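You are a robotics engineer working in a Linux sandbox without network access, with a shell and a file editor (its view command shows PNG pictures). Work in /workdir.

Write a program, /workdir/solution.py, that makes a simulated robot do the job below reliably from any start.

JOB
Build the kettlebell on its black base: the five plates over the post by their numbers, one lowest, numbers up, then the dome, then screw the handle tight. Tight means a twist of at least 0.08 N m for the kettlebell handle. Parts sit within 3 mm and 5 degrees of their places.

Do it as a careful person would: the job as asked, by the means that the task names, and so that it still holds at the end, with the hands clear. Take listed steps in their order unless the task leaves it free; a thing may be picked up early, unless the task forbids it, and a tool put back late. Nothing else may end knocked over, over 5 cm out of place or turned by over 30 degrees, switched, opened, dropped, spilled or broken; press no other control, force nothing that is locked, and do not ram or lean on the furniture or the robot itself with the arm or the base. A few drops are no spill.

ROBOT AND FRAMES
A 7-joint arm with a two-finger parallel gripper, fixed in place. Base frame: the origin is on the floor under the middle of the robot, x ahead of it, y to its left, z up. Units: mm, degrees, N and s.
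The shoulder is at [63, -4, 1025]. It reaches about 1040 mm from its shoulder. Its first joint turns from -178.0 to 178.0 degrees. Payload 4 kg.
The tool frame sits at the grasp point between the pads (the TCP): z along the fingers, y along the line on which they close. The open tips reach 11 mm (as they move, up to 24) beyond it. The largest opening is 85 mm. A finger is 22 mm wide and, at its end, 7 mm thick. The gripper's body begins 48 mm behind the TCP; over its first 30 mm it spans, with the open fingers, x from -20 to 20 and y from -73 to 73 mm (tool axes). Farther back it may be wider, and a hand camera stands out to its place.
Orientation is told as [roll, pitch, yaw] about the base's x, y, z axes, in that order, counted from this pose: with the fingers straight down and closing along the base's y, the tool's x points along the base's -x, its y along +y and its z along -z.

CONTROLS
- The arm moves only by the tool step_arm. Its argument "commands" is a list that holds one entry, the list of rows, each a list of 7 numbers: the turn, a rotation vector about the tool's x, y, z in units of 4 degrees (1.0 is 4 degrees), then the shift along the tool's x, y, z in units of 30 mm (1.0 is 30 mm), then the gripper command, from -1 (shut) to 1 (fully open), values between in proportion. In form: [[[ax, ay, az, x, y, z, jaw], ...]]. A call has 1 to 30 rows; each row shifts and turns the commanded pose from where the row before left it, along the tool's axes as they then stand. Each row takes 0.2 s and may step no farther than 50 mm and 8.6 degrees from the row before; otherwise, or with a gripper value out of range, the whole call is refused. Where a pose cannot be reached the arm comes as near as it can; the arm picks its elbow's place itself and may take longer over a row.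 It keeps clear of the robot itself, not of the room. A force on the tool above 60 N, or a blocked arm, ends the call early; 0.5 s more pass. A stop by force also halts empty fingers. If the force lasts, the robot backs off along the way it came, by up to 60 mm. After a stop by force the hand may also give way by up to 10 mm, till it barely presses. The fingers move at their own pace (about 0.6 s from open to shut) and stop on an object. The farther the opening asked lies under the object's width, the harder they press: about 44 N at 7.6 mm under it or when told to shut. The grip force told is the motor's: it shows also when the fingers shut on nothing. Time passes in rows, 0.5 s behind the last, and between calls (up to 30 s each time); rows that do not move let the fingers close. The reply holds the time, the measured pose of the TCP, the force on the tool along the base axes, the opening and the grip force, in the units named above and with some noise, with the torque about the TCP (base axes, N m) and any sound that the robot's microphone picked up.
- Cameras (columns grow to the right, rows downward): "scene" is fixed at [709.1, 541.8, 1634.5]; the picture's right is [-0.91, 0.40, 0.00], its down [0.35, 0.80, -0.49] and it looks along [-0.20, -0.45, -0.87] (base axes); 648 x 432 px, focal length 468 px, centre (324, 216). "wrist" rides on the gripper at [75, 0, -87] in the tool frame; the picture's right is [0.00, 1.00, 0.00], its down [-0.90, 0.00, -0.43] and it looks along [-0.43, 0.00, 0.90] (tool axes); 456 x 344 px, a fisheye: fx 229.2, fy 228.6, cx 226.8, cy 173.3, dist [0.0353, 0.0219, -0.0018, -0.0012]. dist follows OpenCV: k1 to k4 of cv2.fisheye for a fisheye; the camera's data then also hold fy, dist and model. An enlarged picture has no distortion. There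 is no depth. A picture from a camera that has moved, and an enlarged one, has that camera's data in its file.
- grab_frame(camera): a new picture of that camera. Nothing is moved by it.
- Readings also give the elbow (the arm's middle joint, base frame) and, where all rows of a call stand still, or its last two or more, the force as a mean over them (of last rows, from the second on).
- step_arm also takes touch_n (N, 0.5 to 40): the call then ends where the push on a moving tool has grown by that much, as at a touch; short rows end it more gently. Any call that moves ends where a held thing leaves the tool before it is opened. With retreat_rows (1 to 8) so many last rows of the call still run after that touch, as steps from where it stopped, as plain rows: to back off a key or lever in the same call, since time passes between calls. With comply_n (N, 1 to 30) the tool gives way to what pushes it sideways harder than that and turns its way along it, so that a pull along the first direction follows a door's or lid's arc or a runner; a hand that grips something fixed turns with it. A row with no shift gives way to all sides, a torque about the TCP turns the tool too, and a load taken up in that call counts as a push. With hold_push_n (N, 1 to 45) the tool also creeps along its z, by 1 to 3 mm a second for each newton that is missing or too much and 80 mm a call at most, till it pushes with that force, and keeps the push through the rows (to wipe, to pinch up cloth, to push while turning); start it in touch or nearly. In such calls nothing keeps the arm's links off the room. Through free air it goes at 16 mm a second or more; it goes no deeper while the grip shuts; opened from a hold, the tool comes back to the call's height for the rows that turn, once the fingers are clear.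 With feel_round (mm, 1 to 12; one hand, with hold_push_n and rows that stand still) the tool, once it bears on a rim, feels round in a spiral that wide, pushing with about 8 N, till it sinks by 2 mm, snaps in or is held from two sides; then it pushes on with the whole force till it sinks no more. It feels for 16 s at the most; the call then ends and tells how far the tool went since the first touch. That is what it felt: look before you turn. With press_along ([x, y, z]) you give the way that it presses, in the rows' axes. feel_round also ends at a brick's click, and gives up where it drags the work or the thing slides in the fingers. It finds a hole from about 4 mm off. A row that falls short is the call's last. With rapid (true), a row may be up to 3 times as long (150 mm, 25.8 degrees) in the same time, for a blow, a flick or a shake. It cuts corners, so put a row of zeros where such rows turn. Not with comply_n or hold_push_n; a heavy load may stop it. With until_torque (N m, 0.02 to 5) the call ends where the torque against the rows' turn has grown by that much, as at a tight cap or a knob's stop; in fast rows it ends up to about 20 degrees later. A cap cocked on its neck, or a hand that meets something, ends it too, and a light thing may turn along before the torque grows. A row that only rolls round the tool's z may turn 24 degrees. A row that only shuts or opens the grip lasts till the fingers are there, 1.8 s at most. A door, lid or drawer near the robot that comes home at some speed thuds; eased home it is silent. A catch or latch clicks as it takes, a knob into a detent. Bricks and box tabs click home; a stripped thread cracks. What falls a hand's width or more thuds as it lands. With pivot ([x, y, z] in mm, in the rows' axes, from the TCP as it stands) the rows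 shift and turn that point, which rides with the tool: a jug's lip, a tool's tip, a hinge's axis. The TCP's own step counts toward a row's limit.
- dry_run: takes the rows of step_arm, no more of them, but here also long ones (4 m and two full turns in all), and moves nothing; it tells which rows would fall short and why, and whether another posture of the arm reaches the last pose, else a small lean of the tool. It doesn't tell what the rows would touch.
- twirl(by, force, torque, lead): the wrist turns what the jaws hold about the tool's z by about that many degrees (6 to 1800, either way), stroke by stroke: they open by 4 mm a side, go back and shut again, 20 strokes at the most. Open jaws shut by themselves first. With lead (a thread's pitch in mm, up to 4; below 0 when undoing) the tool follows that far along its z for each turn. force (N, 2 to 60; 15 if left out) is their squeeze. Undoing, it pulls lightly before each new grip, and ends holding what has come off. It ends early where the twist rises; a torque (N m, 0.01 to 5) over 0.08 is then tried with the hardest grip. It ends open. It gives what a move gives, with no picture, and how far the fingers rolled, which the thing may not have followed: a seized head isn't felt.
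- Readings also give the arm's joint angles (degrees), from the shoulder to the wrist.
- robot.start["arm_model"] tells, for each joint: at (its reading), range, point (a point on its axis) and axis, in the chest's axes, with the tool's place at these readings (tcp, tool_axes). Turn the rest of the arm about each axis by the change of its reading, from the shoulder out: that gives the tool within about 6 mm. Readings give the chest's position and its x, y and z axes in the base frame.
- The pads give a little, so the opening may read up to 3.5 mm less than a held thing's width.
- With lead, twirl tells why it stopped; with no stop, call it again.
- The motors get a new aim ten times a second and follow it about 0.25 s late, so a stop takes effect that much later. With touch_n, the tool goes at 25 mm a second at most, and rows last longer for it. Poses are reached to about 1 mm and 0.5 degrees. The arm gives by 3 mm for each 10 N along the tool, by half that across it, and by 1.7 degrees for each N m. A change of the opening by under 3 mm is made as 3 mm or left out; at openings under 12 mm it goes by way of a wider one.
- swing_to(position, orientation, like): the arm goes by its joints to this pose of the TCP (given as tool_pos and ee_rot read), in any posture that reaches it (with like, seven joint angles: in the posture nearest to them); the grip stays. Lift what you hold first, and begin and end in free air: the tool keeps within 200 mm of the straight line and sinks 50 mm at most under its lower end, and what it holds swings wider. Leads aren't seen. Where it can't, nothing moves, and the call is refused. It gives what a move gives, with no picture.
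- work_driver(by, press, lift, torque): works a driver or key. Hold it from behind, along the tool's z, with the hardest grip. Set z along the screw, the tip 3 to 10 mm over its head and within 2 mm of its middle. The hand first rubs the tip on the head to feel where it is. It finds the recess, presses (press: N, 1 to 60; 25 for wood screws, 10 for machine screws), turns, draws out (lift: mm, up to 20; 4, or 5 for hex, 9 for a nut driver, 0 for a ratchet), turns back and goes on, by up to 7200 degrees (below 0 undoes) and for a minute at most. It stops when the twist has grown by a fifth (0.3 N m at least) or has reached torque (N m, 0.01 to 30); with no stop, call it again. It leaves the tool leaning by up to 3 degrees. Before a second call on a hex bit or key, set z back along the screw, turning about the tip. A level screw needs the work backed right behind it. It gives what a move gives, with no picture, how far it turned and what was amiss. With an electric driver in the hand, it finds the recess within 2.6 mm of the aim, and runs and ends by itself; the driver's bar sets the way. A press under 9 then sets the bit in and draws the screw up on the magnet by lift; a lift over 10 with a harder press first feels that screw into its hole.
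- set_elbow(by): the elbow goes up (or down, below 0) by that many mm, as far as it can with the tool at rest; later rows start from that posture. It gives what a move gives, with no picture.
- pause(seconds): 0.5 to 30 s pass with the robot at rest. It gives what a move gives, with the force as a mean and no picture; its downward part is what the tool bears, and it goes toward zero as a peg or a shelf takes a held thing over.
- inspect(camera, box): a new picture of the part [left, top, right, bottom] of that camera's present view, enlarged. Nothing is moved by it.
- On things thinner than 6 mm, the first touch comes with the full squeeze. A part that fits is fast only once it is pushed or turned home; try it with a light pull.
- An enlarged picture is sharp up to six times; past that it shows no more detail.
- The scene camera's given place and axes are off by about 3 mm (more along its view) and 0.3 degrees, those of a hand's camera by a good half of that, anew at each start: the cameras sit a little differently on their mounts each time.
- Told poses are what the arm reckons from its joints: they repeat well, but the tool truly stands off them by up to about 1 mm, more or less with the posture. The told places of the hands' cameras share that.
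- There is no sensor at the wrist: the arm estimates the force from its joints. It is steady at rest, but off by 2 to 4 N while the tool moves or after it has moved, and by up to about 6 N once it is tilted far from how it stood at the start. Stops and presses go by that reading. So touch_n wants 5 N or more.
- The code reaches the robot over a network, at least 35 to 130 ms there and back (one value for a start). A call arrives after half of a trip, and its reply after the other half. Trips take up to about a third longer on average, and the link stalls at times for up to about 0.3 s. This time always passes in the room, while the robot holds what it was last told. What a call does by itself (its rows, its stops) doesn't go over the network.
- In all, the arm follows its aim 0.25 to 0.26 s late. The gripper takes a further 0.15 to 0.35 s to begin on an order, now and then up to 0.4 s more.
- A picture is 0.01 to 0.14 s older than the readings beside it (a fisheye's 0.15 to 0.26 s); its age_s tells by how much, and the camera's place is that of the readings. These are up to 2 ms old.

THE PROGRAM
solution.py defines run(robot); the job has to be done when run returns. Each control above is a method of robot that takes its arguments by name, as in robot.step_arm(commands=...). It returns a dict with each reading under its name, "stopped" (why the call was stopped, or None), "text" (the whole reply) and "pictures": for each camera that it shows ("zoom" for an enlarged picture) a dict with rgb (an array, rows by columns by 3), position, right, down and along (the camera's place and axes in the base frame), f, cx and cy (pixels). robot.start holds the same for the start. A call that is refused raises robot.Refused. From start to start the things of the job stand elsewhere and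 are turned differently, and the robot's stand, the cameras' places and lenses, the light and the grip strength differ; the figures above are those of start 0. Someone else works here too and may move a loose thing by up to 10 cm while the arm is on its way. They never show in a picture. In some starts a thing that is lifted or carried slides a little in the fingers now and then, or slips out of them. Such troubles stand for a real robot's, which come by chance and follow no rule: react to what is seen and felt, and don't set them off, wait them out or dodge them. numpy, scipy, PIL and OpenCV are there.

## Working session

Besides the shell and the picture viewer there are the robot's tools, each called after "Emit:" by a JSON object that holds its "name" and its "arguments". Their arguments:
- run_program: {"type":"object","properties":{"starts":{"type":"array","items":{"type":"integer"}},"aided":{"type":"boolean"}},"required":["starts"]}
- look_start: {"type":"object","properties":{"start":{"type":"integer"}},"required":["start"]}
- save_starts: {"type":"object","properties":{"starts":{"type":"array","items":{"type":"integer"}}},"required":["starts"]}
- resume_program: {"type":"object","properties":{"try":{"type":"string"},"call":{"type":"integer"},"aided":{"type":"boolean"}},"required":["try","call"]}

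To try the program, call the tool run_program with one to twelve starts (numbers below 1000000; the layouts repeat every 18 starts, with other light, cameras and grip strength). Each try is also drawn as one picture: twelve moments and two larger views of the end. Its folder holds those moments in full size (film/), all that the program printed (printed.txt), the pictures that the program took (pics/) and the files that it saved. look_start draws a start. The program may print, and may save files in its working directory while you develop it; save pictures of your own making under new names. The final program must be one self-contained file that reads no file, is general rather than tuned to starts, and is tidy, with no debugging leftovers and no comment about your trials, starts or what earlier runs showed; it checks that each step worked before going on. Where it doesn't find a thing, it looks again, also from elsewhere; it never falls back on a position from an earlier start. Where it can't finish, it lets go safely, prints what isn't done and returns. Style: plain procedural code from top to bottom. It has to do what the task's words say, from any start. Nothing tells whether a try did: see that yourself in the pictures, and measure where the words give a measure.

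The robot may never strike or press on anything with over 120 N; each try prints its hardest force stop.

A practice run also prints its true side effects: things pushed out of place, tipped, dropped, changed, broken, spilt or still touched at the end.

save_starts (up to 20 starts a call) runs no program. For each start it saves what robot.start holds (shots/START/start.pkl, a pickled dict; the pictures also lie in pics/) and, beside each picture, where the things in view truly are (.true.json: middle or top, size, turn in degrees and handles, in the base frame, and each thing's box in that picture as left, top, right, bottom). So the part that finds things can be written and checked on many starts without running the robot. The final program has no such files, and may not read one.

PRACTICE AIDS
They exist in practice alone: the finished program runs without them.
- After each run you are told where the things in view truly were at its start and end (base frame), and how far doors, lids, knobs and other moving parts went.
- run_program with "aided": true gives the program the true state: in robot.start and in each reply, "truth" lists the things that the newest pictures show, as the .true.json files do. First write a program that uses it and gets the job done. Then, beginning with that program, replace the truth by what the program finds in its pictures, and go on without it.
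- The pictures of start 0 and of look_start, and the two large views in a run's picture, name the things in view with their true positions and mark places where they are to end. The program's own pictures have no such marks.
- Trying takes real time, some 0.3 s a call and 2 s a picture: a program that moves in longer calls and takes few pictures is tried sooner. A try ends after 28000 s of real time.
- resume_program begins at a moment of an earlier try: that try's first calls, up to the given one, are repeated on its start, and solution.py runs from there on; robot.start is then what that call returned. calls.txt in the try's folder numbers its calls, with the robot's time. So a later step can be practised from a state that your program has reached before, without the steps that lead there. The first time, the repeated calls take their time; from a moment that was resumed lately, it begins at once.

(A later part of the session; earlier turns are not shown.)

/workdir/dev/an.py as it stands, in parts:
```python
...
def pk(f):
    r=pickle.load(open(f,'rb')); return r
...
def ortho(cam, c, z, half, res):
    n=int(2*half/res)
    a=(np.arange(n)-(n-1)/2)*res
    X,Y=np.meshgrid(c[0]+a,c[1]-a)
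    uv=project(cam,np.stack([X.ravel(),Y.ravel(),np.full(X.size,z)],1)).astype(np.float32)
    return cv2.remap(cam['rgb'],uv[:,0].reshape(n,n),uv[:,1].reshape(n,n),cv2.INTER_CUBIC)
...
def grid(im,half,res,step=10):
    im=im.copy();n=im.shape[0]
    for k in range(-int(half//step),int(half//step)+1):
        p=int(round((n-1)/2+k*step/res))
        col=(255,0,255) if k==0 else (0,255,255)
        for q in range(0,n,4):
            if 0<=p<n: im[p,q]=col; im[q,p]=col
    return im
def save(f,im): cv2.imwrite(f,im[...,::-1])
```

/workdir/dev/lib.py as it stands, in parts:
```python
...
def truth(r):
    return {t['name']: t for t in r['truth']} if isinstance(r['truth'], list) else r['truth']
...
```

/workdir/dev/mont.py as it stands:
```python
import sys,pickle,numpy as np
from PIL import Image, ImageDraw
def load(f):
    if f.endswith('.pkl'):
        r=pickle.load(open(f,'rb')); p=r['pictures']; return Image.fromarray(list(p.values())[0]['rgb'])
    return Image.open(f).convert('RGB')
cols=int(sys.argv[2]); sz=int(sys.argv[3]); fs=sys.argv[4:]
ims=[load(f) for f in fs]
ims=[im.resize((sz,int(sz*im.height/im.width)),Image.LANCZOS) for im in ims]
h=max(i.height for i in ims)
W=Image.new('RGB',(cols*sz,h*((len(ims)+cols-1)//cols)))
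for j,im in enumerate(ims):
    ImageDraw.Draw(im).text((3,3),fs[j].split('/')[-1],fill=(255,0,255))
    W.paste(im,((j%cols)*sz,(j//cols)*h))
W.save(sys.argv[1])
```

View /workdir/pics/m1.png

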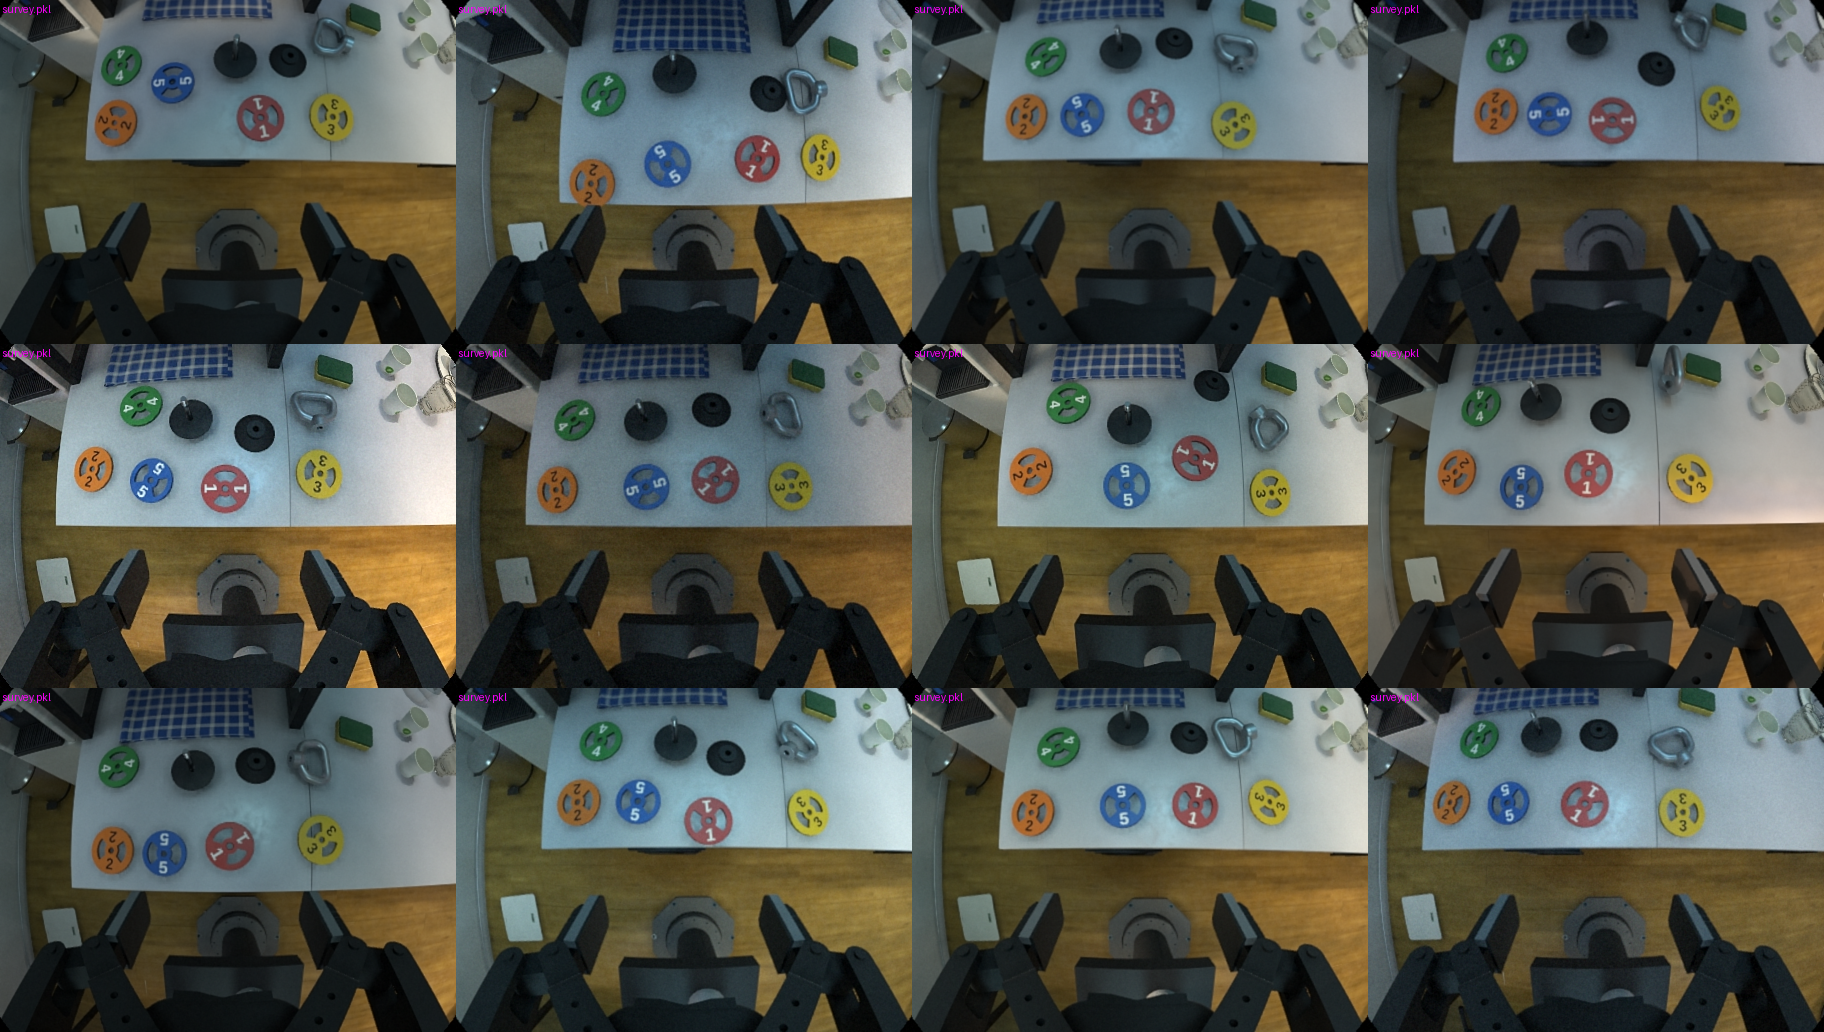

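View /workdir/pics/m2.png

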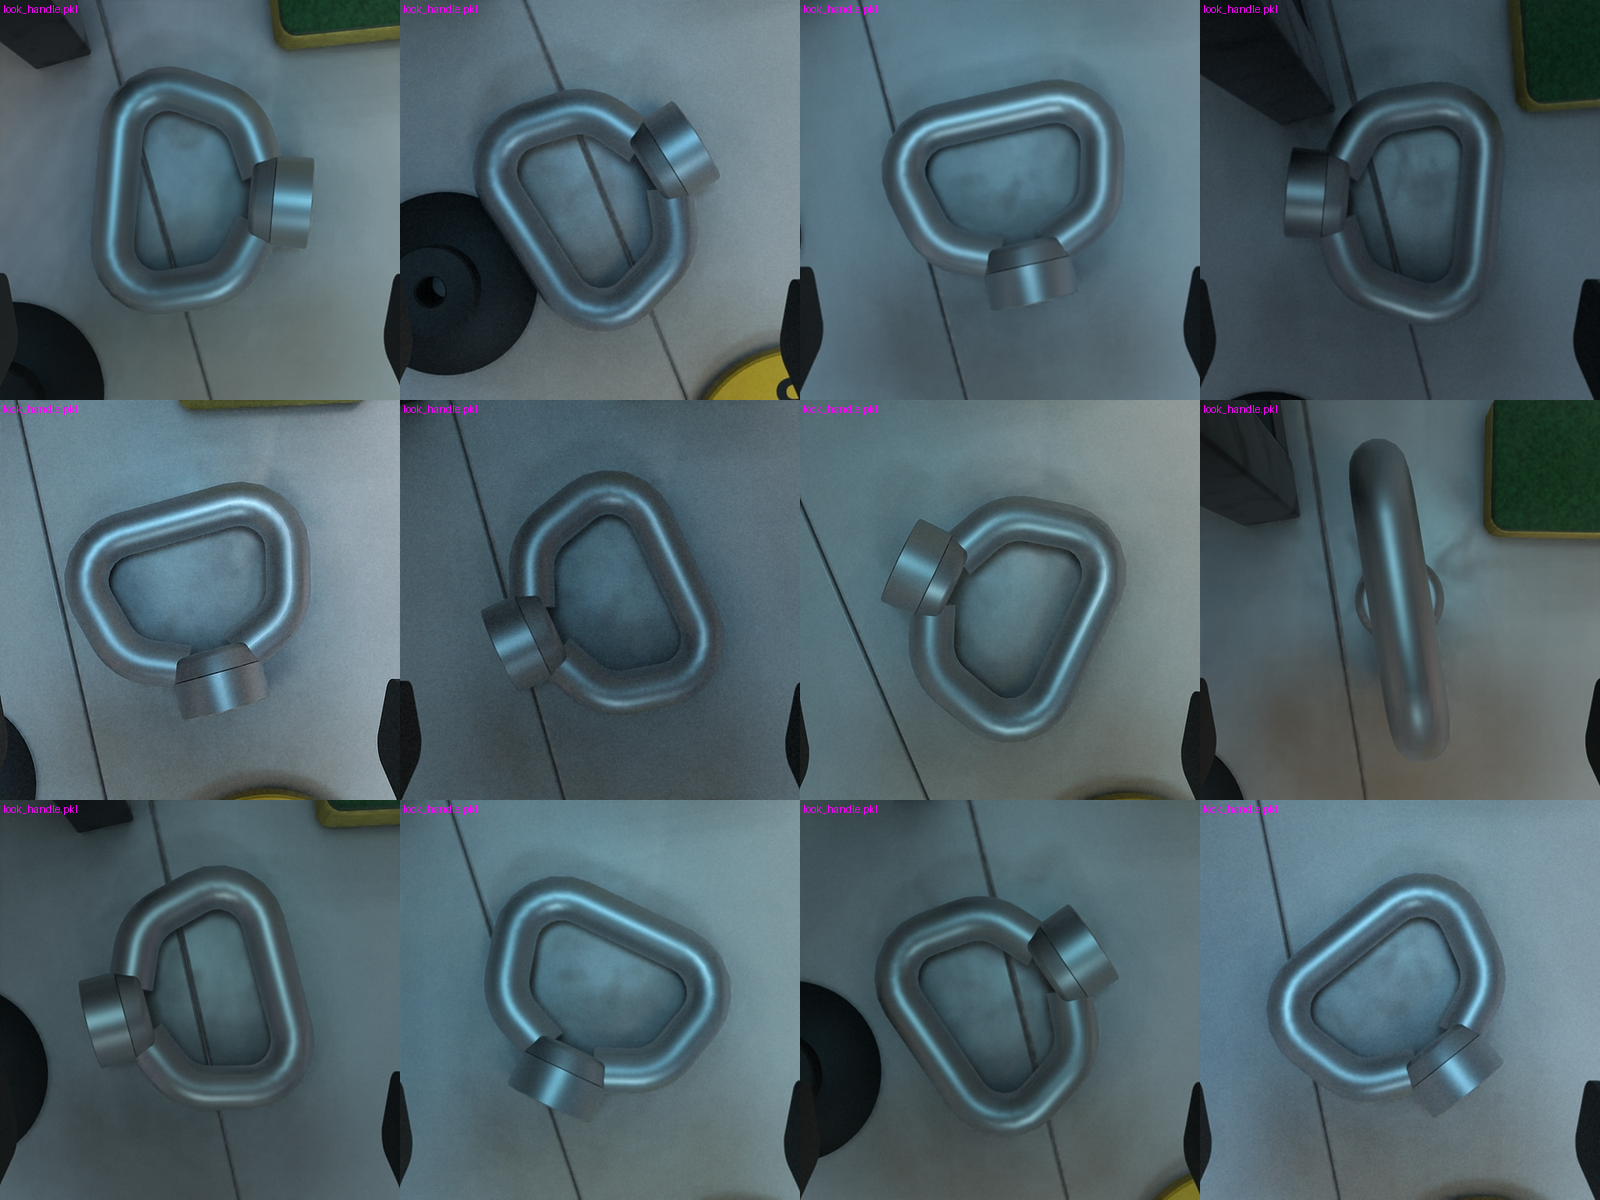

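View /workdir/pics/m3.png

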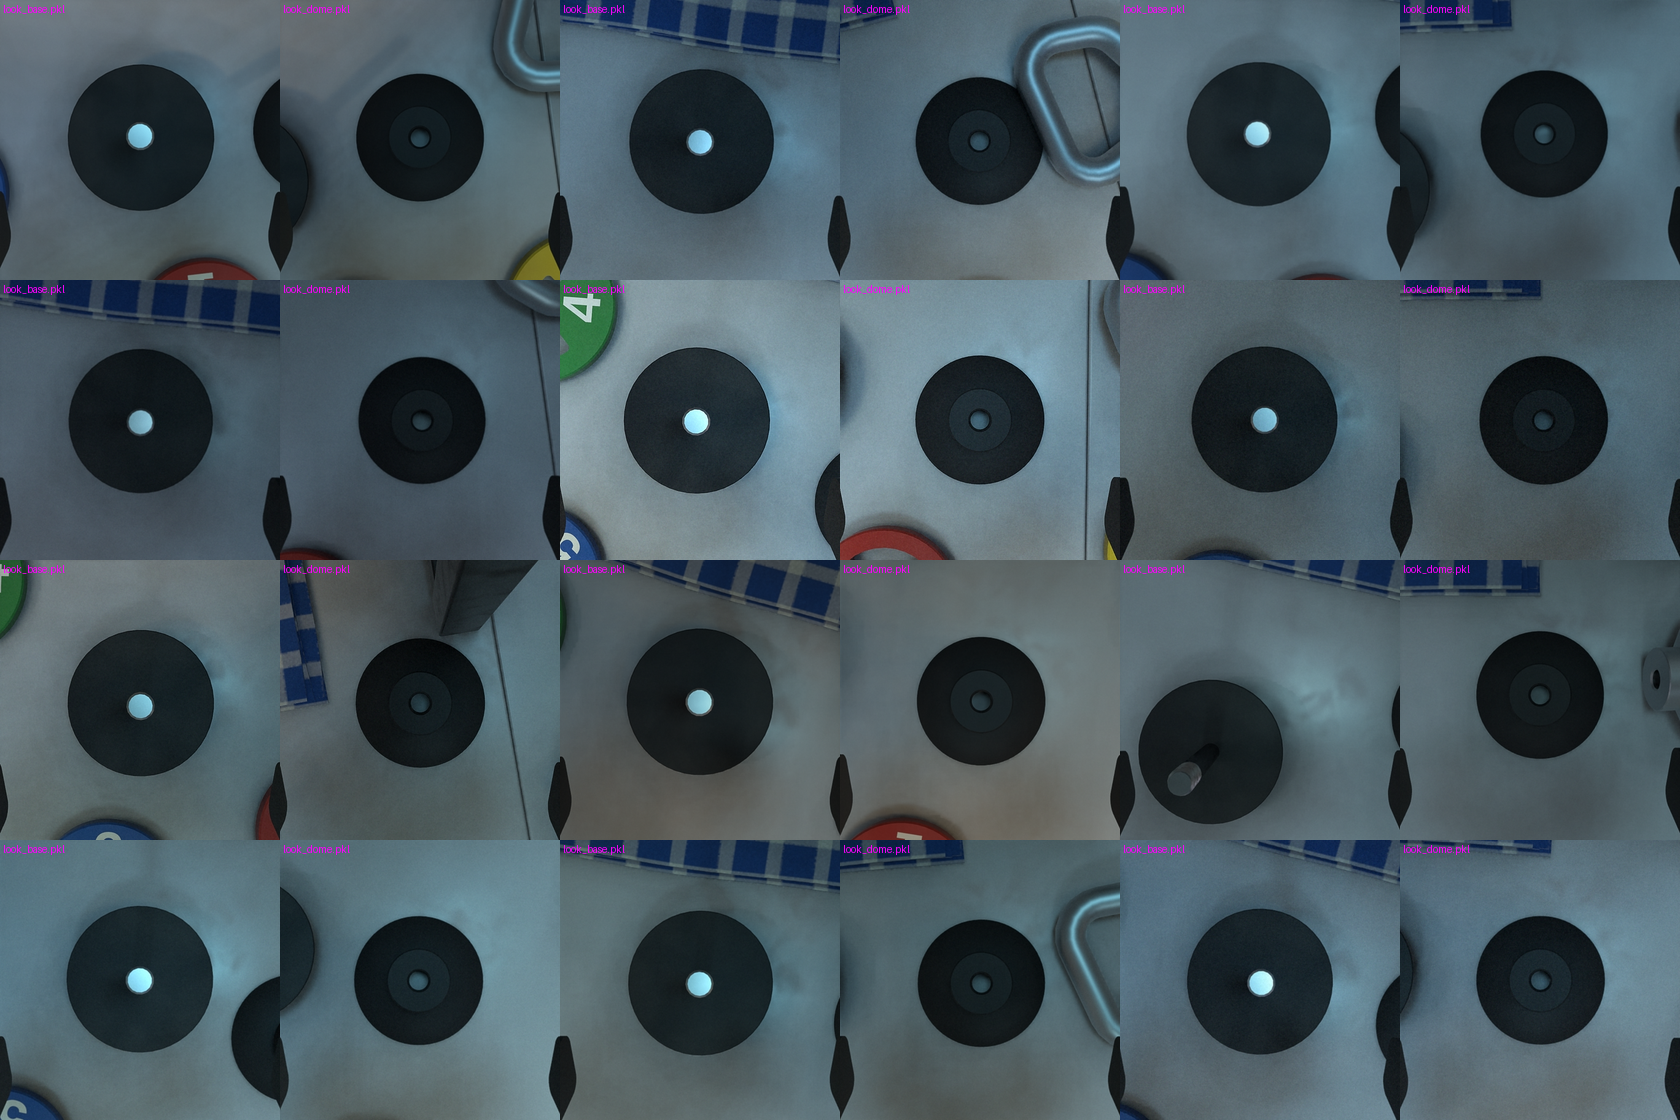

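```bash
cd /workdir && python3 dev/mont.py pics/m1.png 4 456 runs/006_start3/{over0,overz0,overz1,overz4}.pkl runs/007_start3/{dome,overz,stack,han0}.pkl runs/008_start3/{upw,upw2}.pkl runs/009_start3/{over,overs}.pkl; cut -c1-260 runs/010_start3/printed.txt | grep -v "^mv\|^  *\[" | tail -42
python3 - <<'E'
import json,glob,numpy as np
for s in range(18):
    f=sorted(glob.glob(f'shots/{s}/pics/*scene*.true.json'))[0]
    T={t['name']:t for t in json.load(open(f))['things']}
    h=T['kettlebell handle'];d=T['kettlebell dome'];b=T['kettlebell base']
    c=np.array(h['centre']);a=np.radians(h['yaw']-90);B=c[:2]+40*np.array([np.cos(a),np.sin(a)])
    az=np.degrees(np.arctan2(B[1],B[0]-60))
    print(s,'handle',c,'yaw',h['yaw'],'tilt',h['tilt'],'bar r %.0f'%np.hypot(B[0]-60,B[1]),'hubdir-az %.0f'%((h['yaw']+90-az+180)%360-180),'dome d %.0f'%np.hypot(*(np.array(d['centre'])[:2]-B)),'base r %.0f'%np.hypot(b['centre'][0]-60,b['centre'][1]))
E
```

```text
   truth kettlebell handle [668.0, 101.0, 914.0] 39.0 0
   truth kettlebell base [668.0, 101.0, 816.0] -64.0 0
turn [669.4, 102.2, 944.2] [-0.2, -0.3, 39.5] F [-1.5, 2.6, 8.4] T [-0.28, -0.22, 0.13] w 20.4 25.0 t 330.7 None [9.0, 46.9, -0.9, 53.8, 0.7, 78.9, -150.3]
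[]
   truth kettlebell handle [668.0, 101.0, 913.0] -140.0 0
   truth kettlebell base [668.0, 101.0, 816.0] -64.0 0
turn [669.2, 102.0, 944.7] [-0.3, -0.4, 39.7] F [-3.0, 3.3, 8.9] T [-0.24, -0.42, -0.06] w 20.4 24.8 t 346.3 None [8.3, 46.9, -2.6, 54.0, 2.0, 78.7, -150.9]
[]
   truth kettlebell handle [668.0, 101.0, 912.0] 40.0 0
   truth kettlebell base [668.0, 101.0, 816.0] -64.0 0
turn [668.6, 101.3, 944.7] [-0.3, -0.3, 39.8] F [-1.5, 1.8, 7.1] T [-0.31, -0.11, 0.16] w 20.4 24.7 t 363.7 None [9.4, 46.7, -0.1, 54.2, 0.2, 78.7, -149.7]
[]
   truth kettlebell handle [668.0, 101.0, 911.0] -140.0 0
   truth kettlebell base [668.0, 101.0, 816.0] -64.0 0
turn [667.2, 101.2, 938.1] [0.0, -0.1, -170.4] F [-0.4, 1.9, 1.1] T [-0.31, -0.03, -0.03] w 22.8 20.5 t 374.5 stopped in row 7: the torque grew by the amount asked; the commanded pose is now the measured one [-7.1, 53.7, -44.7, 53.4, 34.7, 84.0, -18.0]
['stopped in row 7: the torque grew by the amount asked; the commanded pose is now the measured one']
   truth kettlebell handle [668.0, 101.0, 911.0] -171.0 0
   truth kettlebell base [668.0, 101.0, 816.0] -64.0 0
turn [667.3, 101.3, 937.6] [0.0, 0.1, -171.5] F [-1.0, 0.9, 6.0] T [-0.27, -0.05, 0.43] w 24.0 18.9 t 375.7 None [-7.1, 53.5, -44.4, 53.8, 34.5, 83.5, -19.0]
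[]
   truth kettlebell handle [668.0, 101.0, 911.0] -171.0 0
   truth kettlebell base [668.0, 101.0, 816.0] -64.0 0
turn [667.4, 101.3, 936.7] [-0.1, -0.1, -173.4] F [-0.7, 1.0, 6.3] T [-0.25, 0.07, 0.5] w 25.6 16.9 t 376.9 None [-6.9, 53.6, -43.9, 53.5, 34.1, 83.6, -20.7]
[]
   truth kettlebell handle [668.0, 101.0, 911.0] -172.0 0
   truth kettlebell base [668.0, 101.0, 816.0] -64.0 0
turn [667.6, 101.6, 932.9] [-0.1, 0.2, -175.8] F [-2.1, 2.5, 3.9] T [-0.42, -0.23, 0.42] w 26.0 14.1 t 378.2 None [-6.9, 53.4, -43.4, 54.4, 33.8, 82.4, -23.1]
[]
   truth kettlebell handle [668.0, 101.0, 911.0] -172.0 0
   truth kettlebell base [668.0, 101.0, 816.0] -64.0 0
turn [667.4, 101.4, 927.5] [0.2, -0.2, -177.6] F [1.2, 2.6, 0.7] T [-0.63, 0.14, 0.44] w 20.0 15.8 t 379.5 None [-6.6, 53.7, -42.7, 54.5, 33.7, 82.3, -24.9]
[]
   truth kettlebell handle [668.0, 101.0, 911.0] -172.0 0
   truth kettlebell base [668.0, 101.0, 816.0] -64.0 0
turn [667.5, 101.4, 927.5] [0.3, -0.1, -179.1] F [-1.5, 2.2, 8.4] T [-0.6, 0.04, 0.7] w 20.0 16.5 t 380.7 None [-6.4, 53.6, -42.3, 54.6, 33.4, 82.1, -26.4]
[]
   truth kettlebell handle [668.0, 101.0, 911.0] -174.0 0
   truth kettlebell base [668.0, 101.0, 816.0] -64.0 0
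turn [667.4, 101.5, 927.4] [-0.1, 0.0, 179.0] F [-1.3, 1.9, 8.1] T [-0.56, -0.11, 0.72] w 20.8 16.3 t 381.9 None [-6.6, 53.4, -42.0, 54.8, 32.9, 81.6, -28.0]
[]
   truth kettlebell handle [668.0, 101.0, 911.0] -174.0 0
   truth kettlebell base [668.0, 101.0, 816.0] -65.0 0
0 handle [ 759. -201.  776.] yaw 159.0 tilt 98 bar r 732 hubdir-az -98 dome d 117 base r 615
1 handle [ 615. -227.  776.] yaw -170.0 tilt 97 bar r 579 hubdir-az -61 dome d 48 base r 583
2 handle [ 713. -178.  776.] yaw 88.0 tilt 98 bar r 716 hubdir-az -167 dome d 156 base r 645
3 handle [ 659. -238.  776.] yaw 160.0 tilt 98 bar r 645 hubdir-az -92 dome d 152 base r 616
4 handle [ 788. -190.  776.] yaw -19.0 tilt 98 bar r 750 hubdir-az 89 dome d 176 base r 680
5 handle [ 674. -146.  776.] yaw 93.0 tilt 98 bar r 670 hubdir-az -165 dome d 176 base r 594
6 handle [ 600. -177.  776.] yaw -171.0 tilt 98 bar r 551 hubdir-az -67 dome d 145 base r 551
7 handle [ 689. -176.  776.] yaw -12.0 tilt 98 bar r 657 hubdir-az 97 dome d 151 base r 660
8 handle [ 667. -176.  776.] yaw 9.0 tilt 98 bar r 650 hubdir-az 118 dome d 210 base r 589
9 handle [ 641. -252.  776.] yaw -49.0 tilt 98 bar r 617 hubdir-az 68 dome d 209 base r 570
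10 handle [ 742. -112.  813.] yaw 0.0 tilt 0 bar r 699 hubdir-az 103 dome d 201 base r 647
11 handle [ 647. -133.  776.] yaw 2.0 tilt 98 bar r 613 hubdir-az 108 dome d 170 base r 572
12 handle [601. -93. 776.] yaw 108.0 tilt 98 bar r 585 hubdir-az -154 dome d 135 base r 574
13 handle [ 710. -219.  776.] yaw 47.0 tilt 98 bar r 723 hubdir-az 157 dome d 221 base r 630
14 handle [ 726. -170.  776.] yaw -160.0 tilt 98 bar r 666 hubdir-az -59 dome d 74 base r 676
15 handle [ 676. -101.  776.] yaw 165.0 tilt 98 bar r 629 hubdir-az -99 dome d 100 base r 649
16 handle [ 646. -136.  776.] yaw -170.0 tilt 98 bar r 587 hubdir-az -71 dome d 125 base r 639
17 handle [ 689. -129.  776.] yaw 117.0 tilt 98 bar r 674 hubdir-az -144 dome d 157 base r 678
```

View /workdir/pics/m1.png

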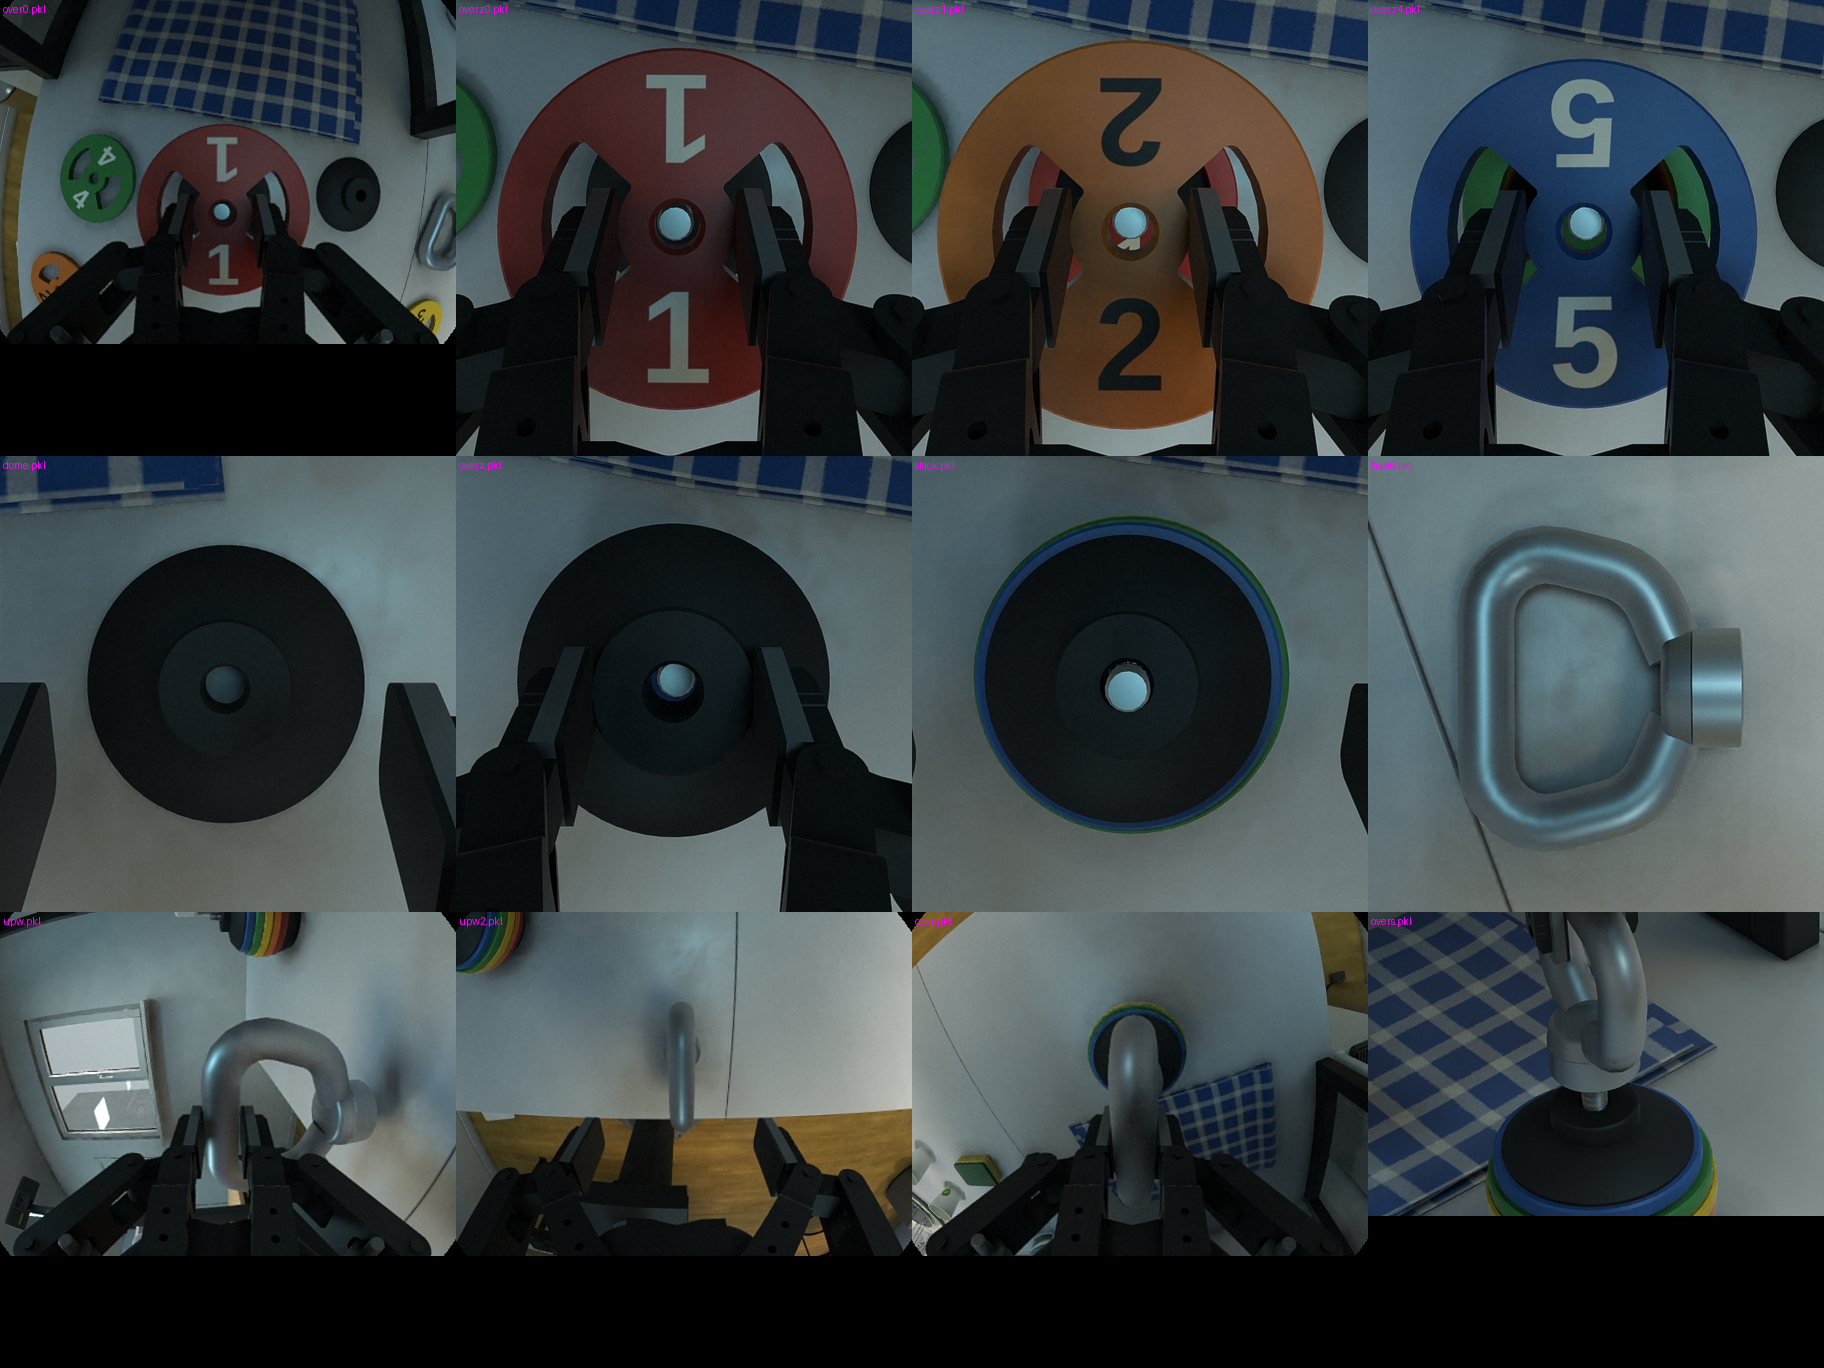

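```bash
cd /workdir && cat > /tmp/a1.py <<'E'
import sys; sys.path.insert(0,'/workdir/dev')
from an import *
ims=[]
for k,col in enumerate(['red','orange','yellow','green','blue']):
    r=pk(f'runs/011_start23/look_{col}.pkl'); cam=r['pictures']['zoom']; t=truth(r)[col+' weight plate']
    # centre from colour mask
    o=ortho(cam,t['centre'],769.5,70,0.25); hsv=cv2.cvtColor(o,cv2.COLOR_RGB2HSV)
    ref=o[280,280+45].astype(float); d=np.linalg.norm(o/ (o.sum(2,keepdims=True)+1.)-ref/ref.sum(),axis=2)
    m=(d<0.12).astype(np.uint8); cs,_=cv2.findContours(m,cv2.RETR_EXTERNAL,cv2.CHAIN_APPROX_NONE); c=max(cs,key=cv2.contourArea)
    (x,y),(a,b),_=cv2.fitEllipse(c); print(col,a/4,b/4,(x-279.5)/4,(y-279.5)/4,t['yaw'])
    M=cv2.getRotationMatrix2D((x,y),-t['yaw'],1.0); M[:,2]+=[279.5-x,279.5-y]
    ims.append(grid(cv2.warpAffine(o,M,(560,560)),70,0.25))
r=pk('runs/011_start23/look_handle.pkl'); cam=r['pictures']['zoom']; t=truth(r)['kettlebell handle']
o=ortho(cam,t['centre'],775,70,0.25); M=cv2.getRotationMatrix2D((279.5,279.5),180-t['yaw'],1.0); ims.append(grid(cv2.warpAffine(o,M,(560,560)),70,0.25))
save('pics/m1.png',np.vstack([np.hstack(ims[:3]),np.hstack(ims[3:])]))
E
python3 /tmp/a1.py
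```

```text
red 103.62503814697266 103.67462158203125 -1.223876953125 0.3369903564453125 0.0
orange 109.4880142211914 109.5313949584961 -1.5437774658203125 0.143280029296875 -103.0
yellow 111.91297149658203 111.978271484375 -0.4886016845703125 0.5267333984375 -105.0
green 107.56454467773438 107.62293243408203 -1.4438934326171875 -0.7332687377929688 10.0
blue 99.4833984375 99.59632110595703 -1.0316390991210938 0.7003631591796875 54.0
```

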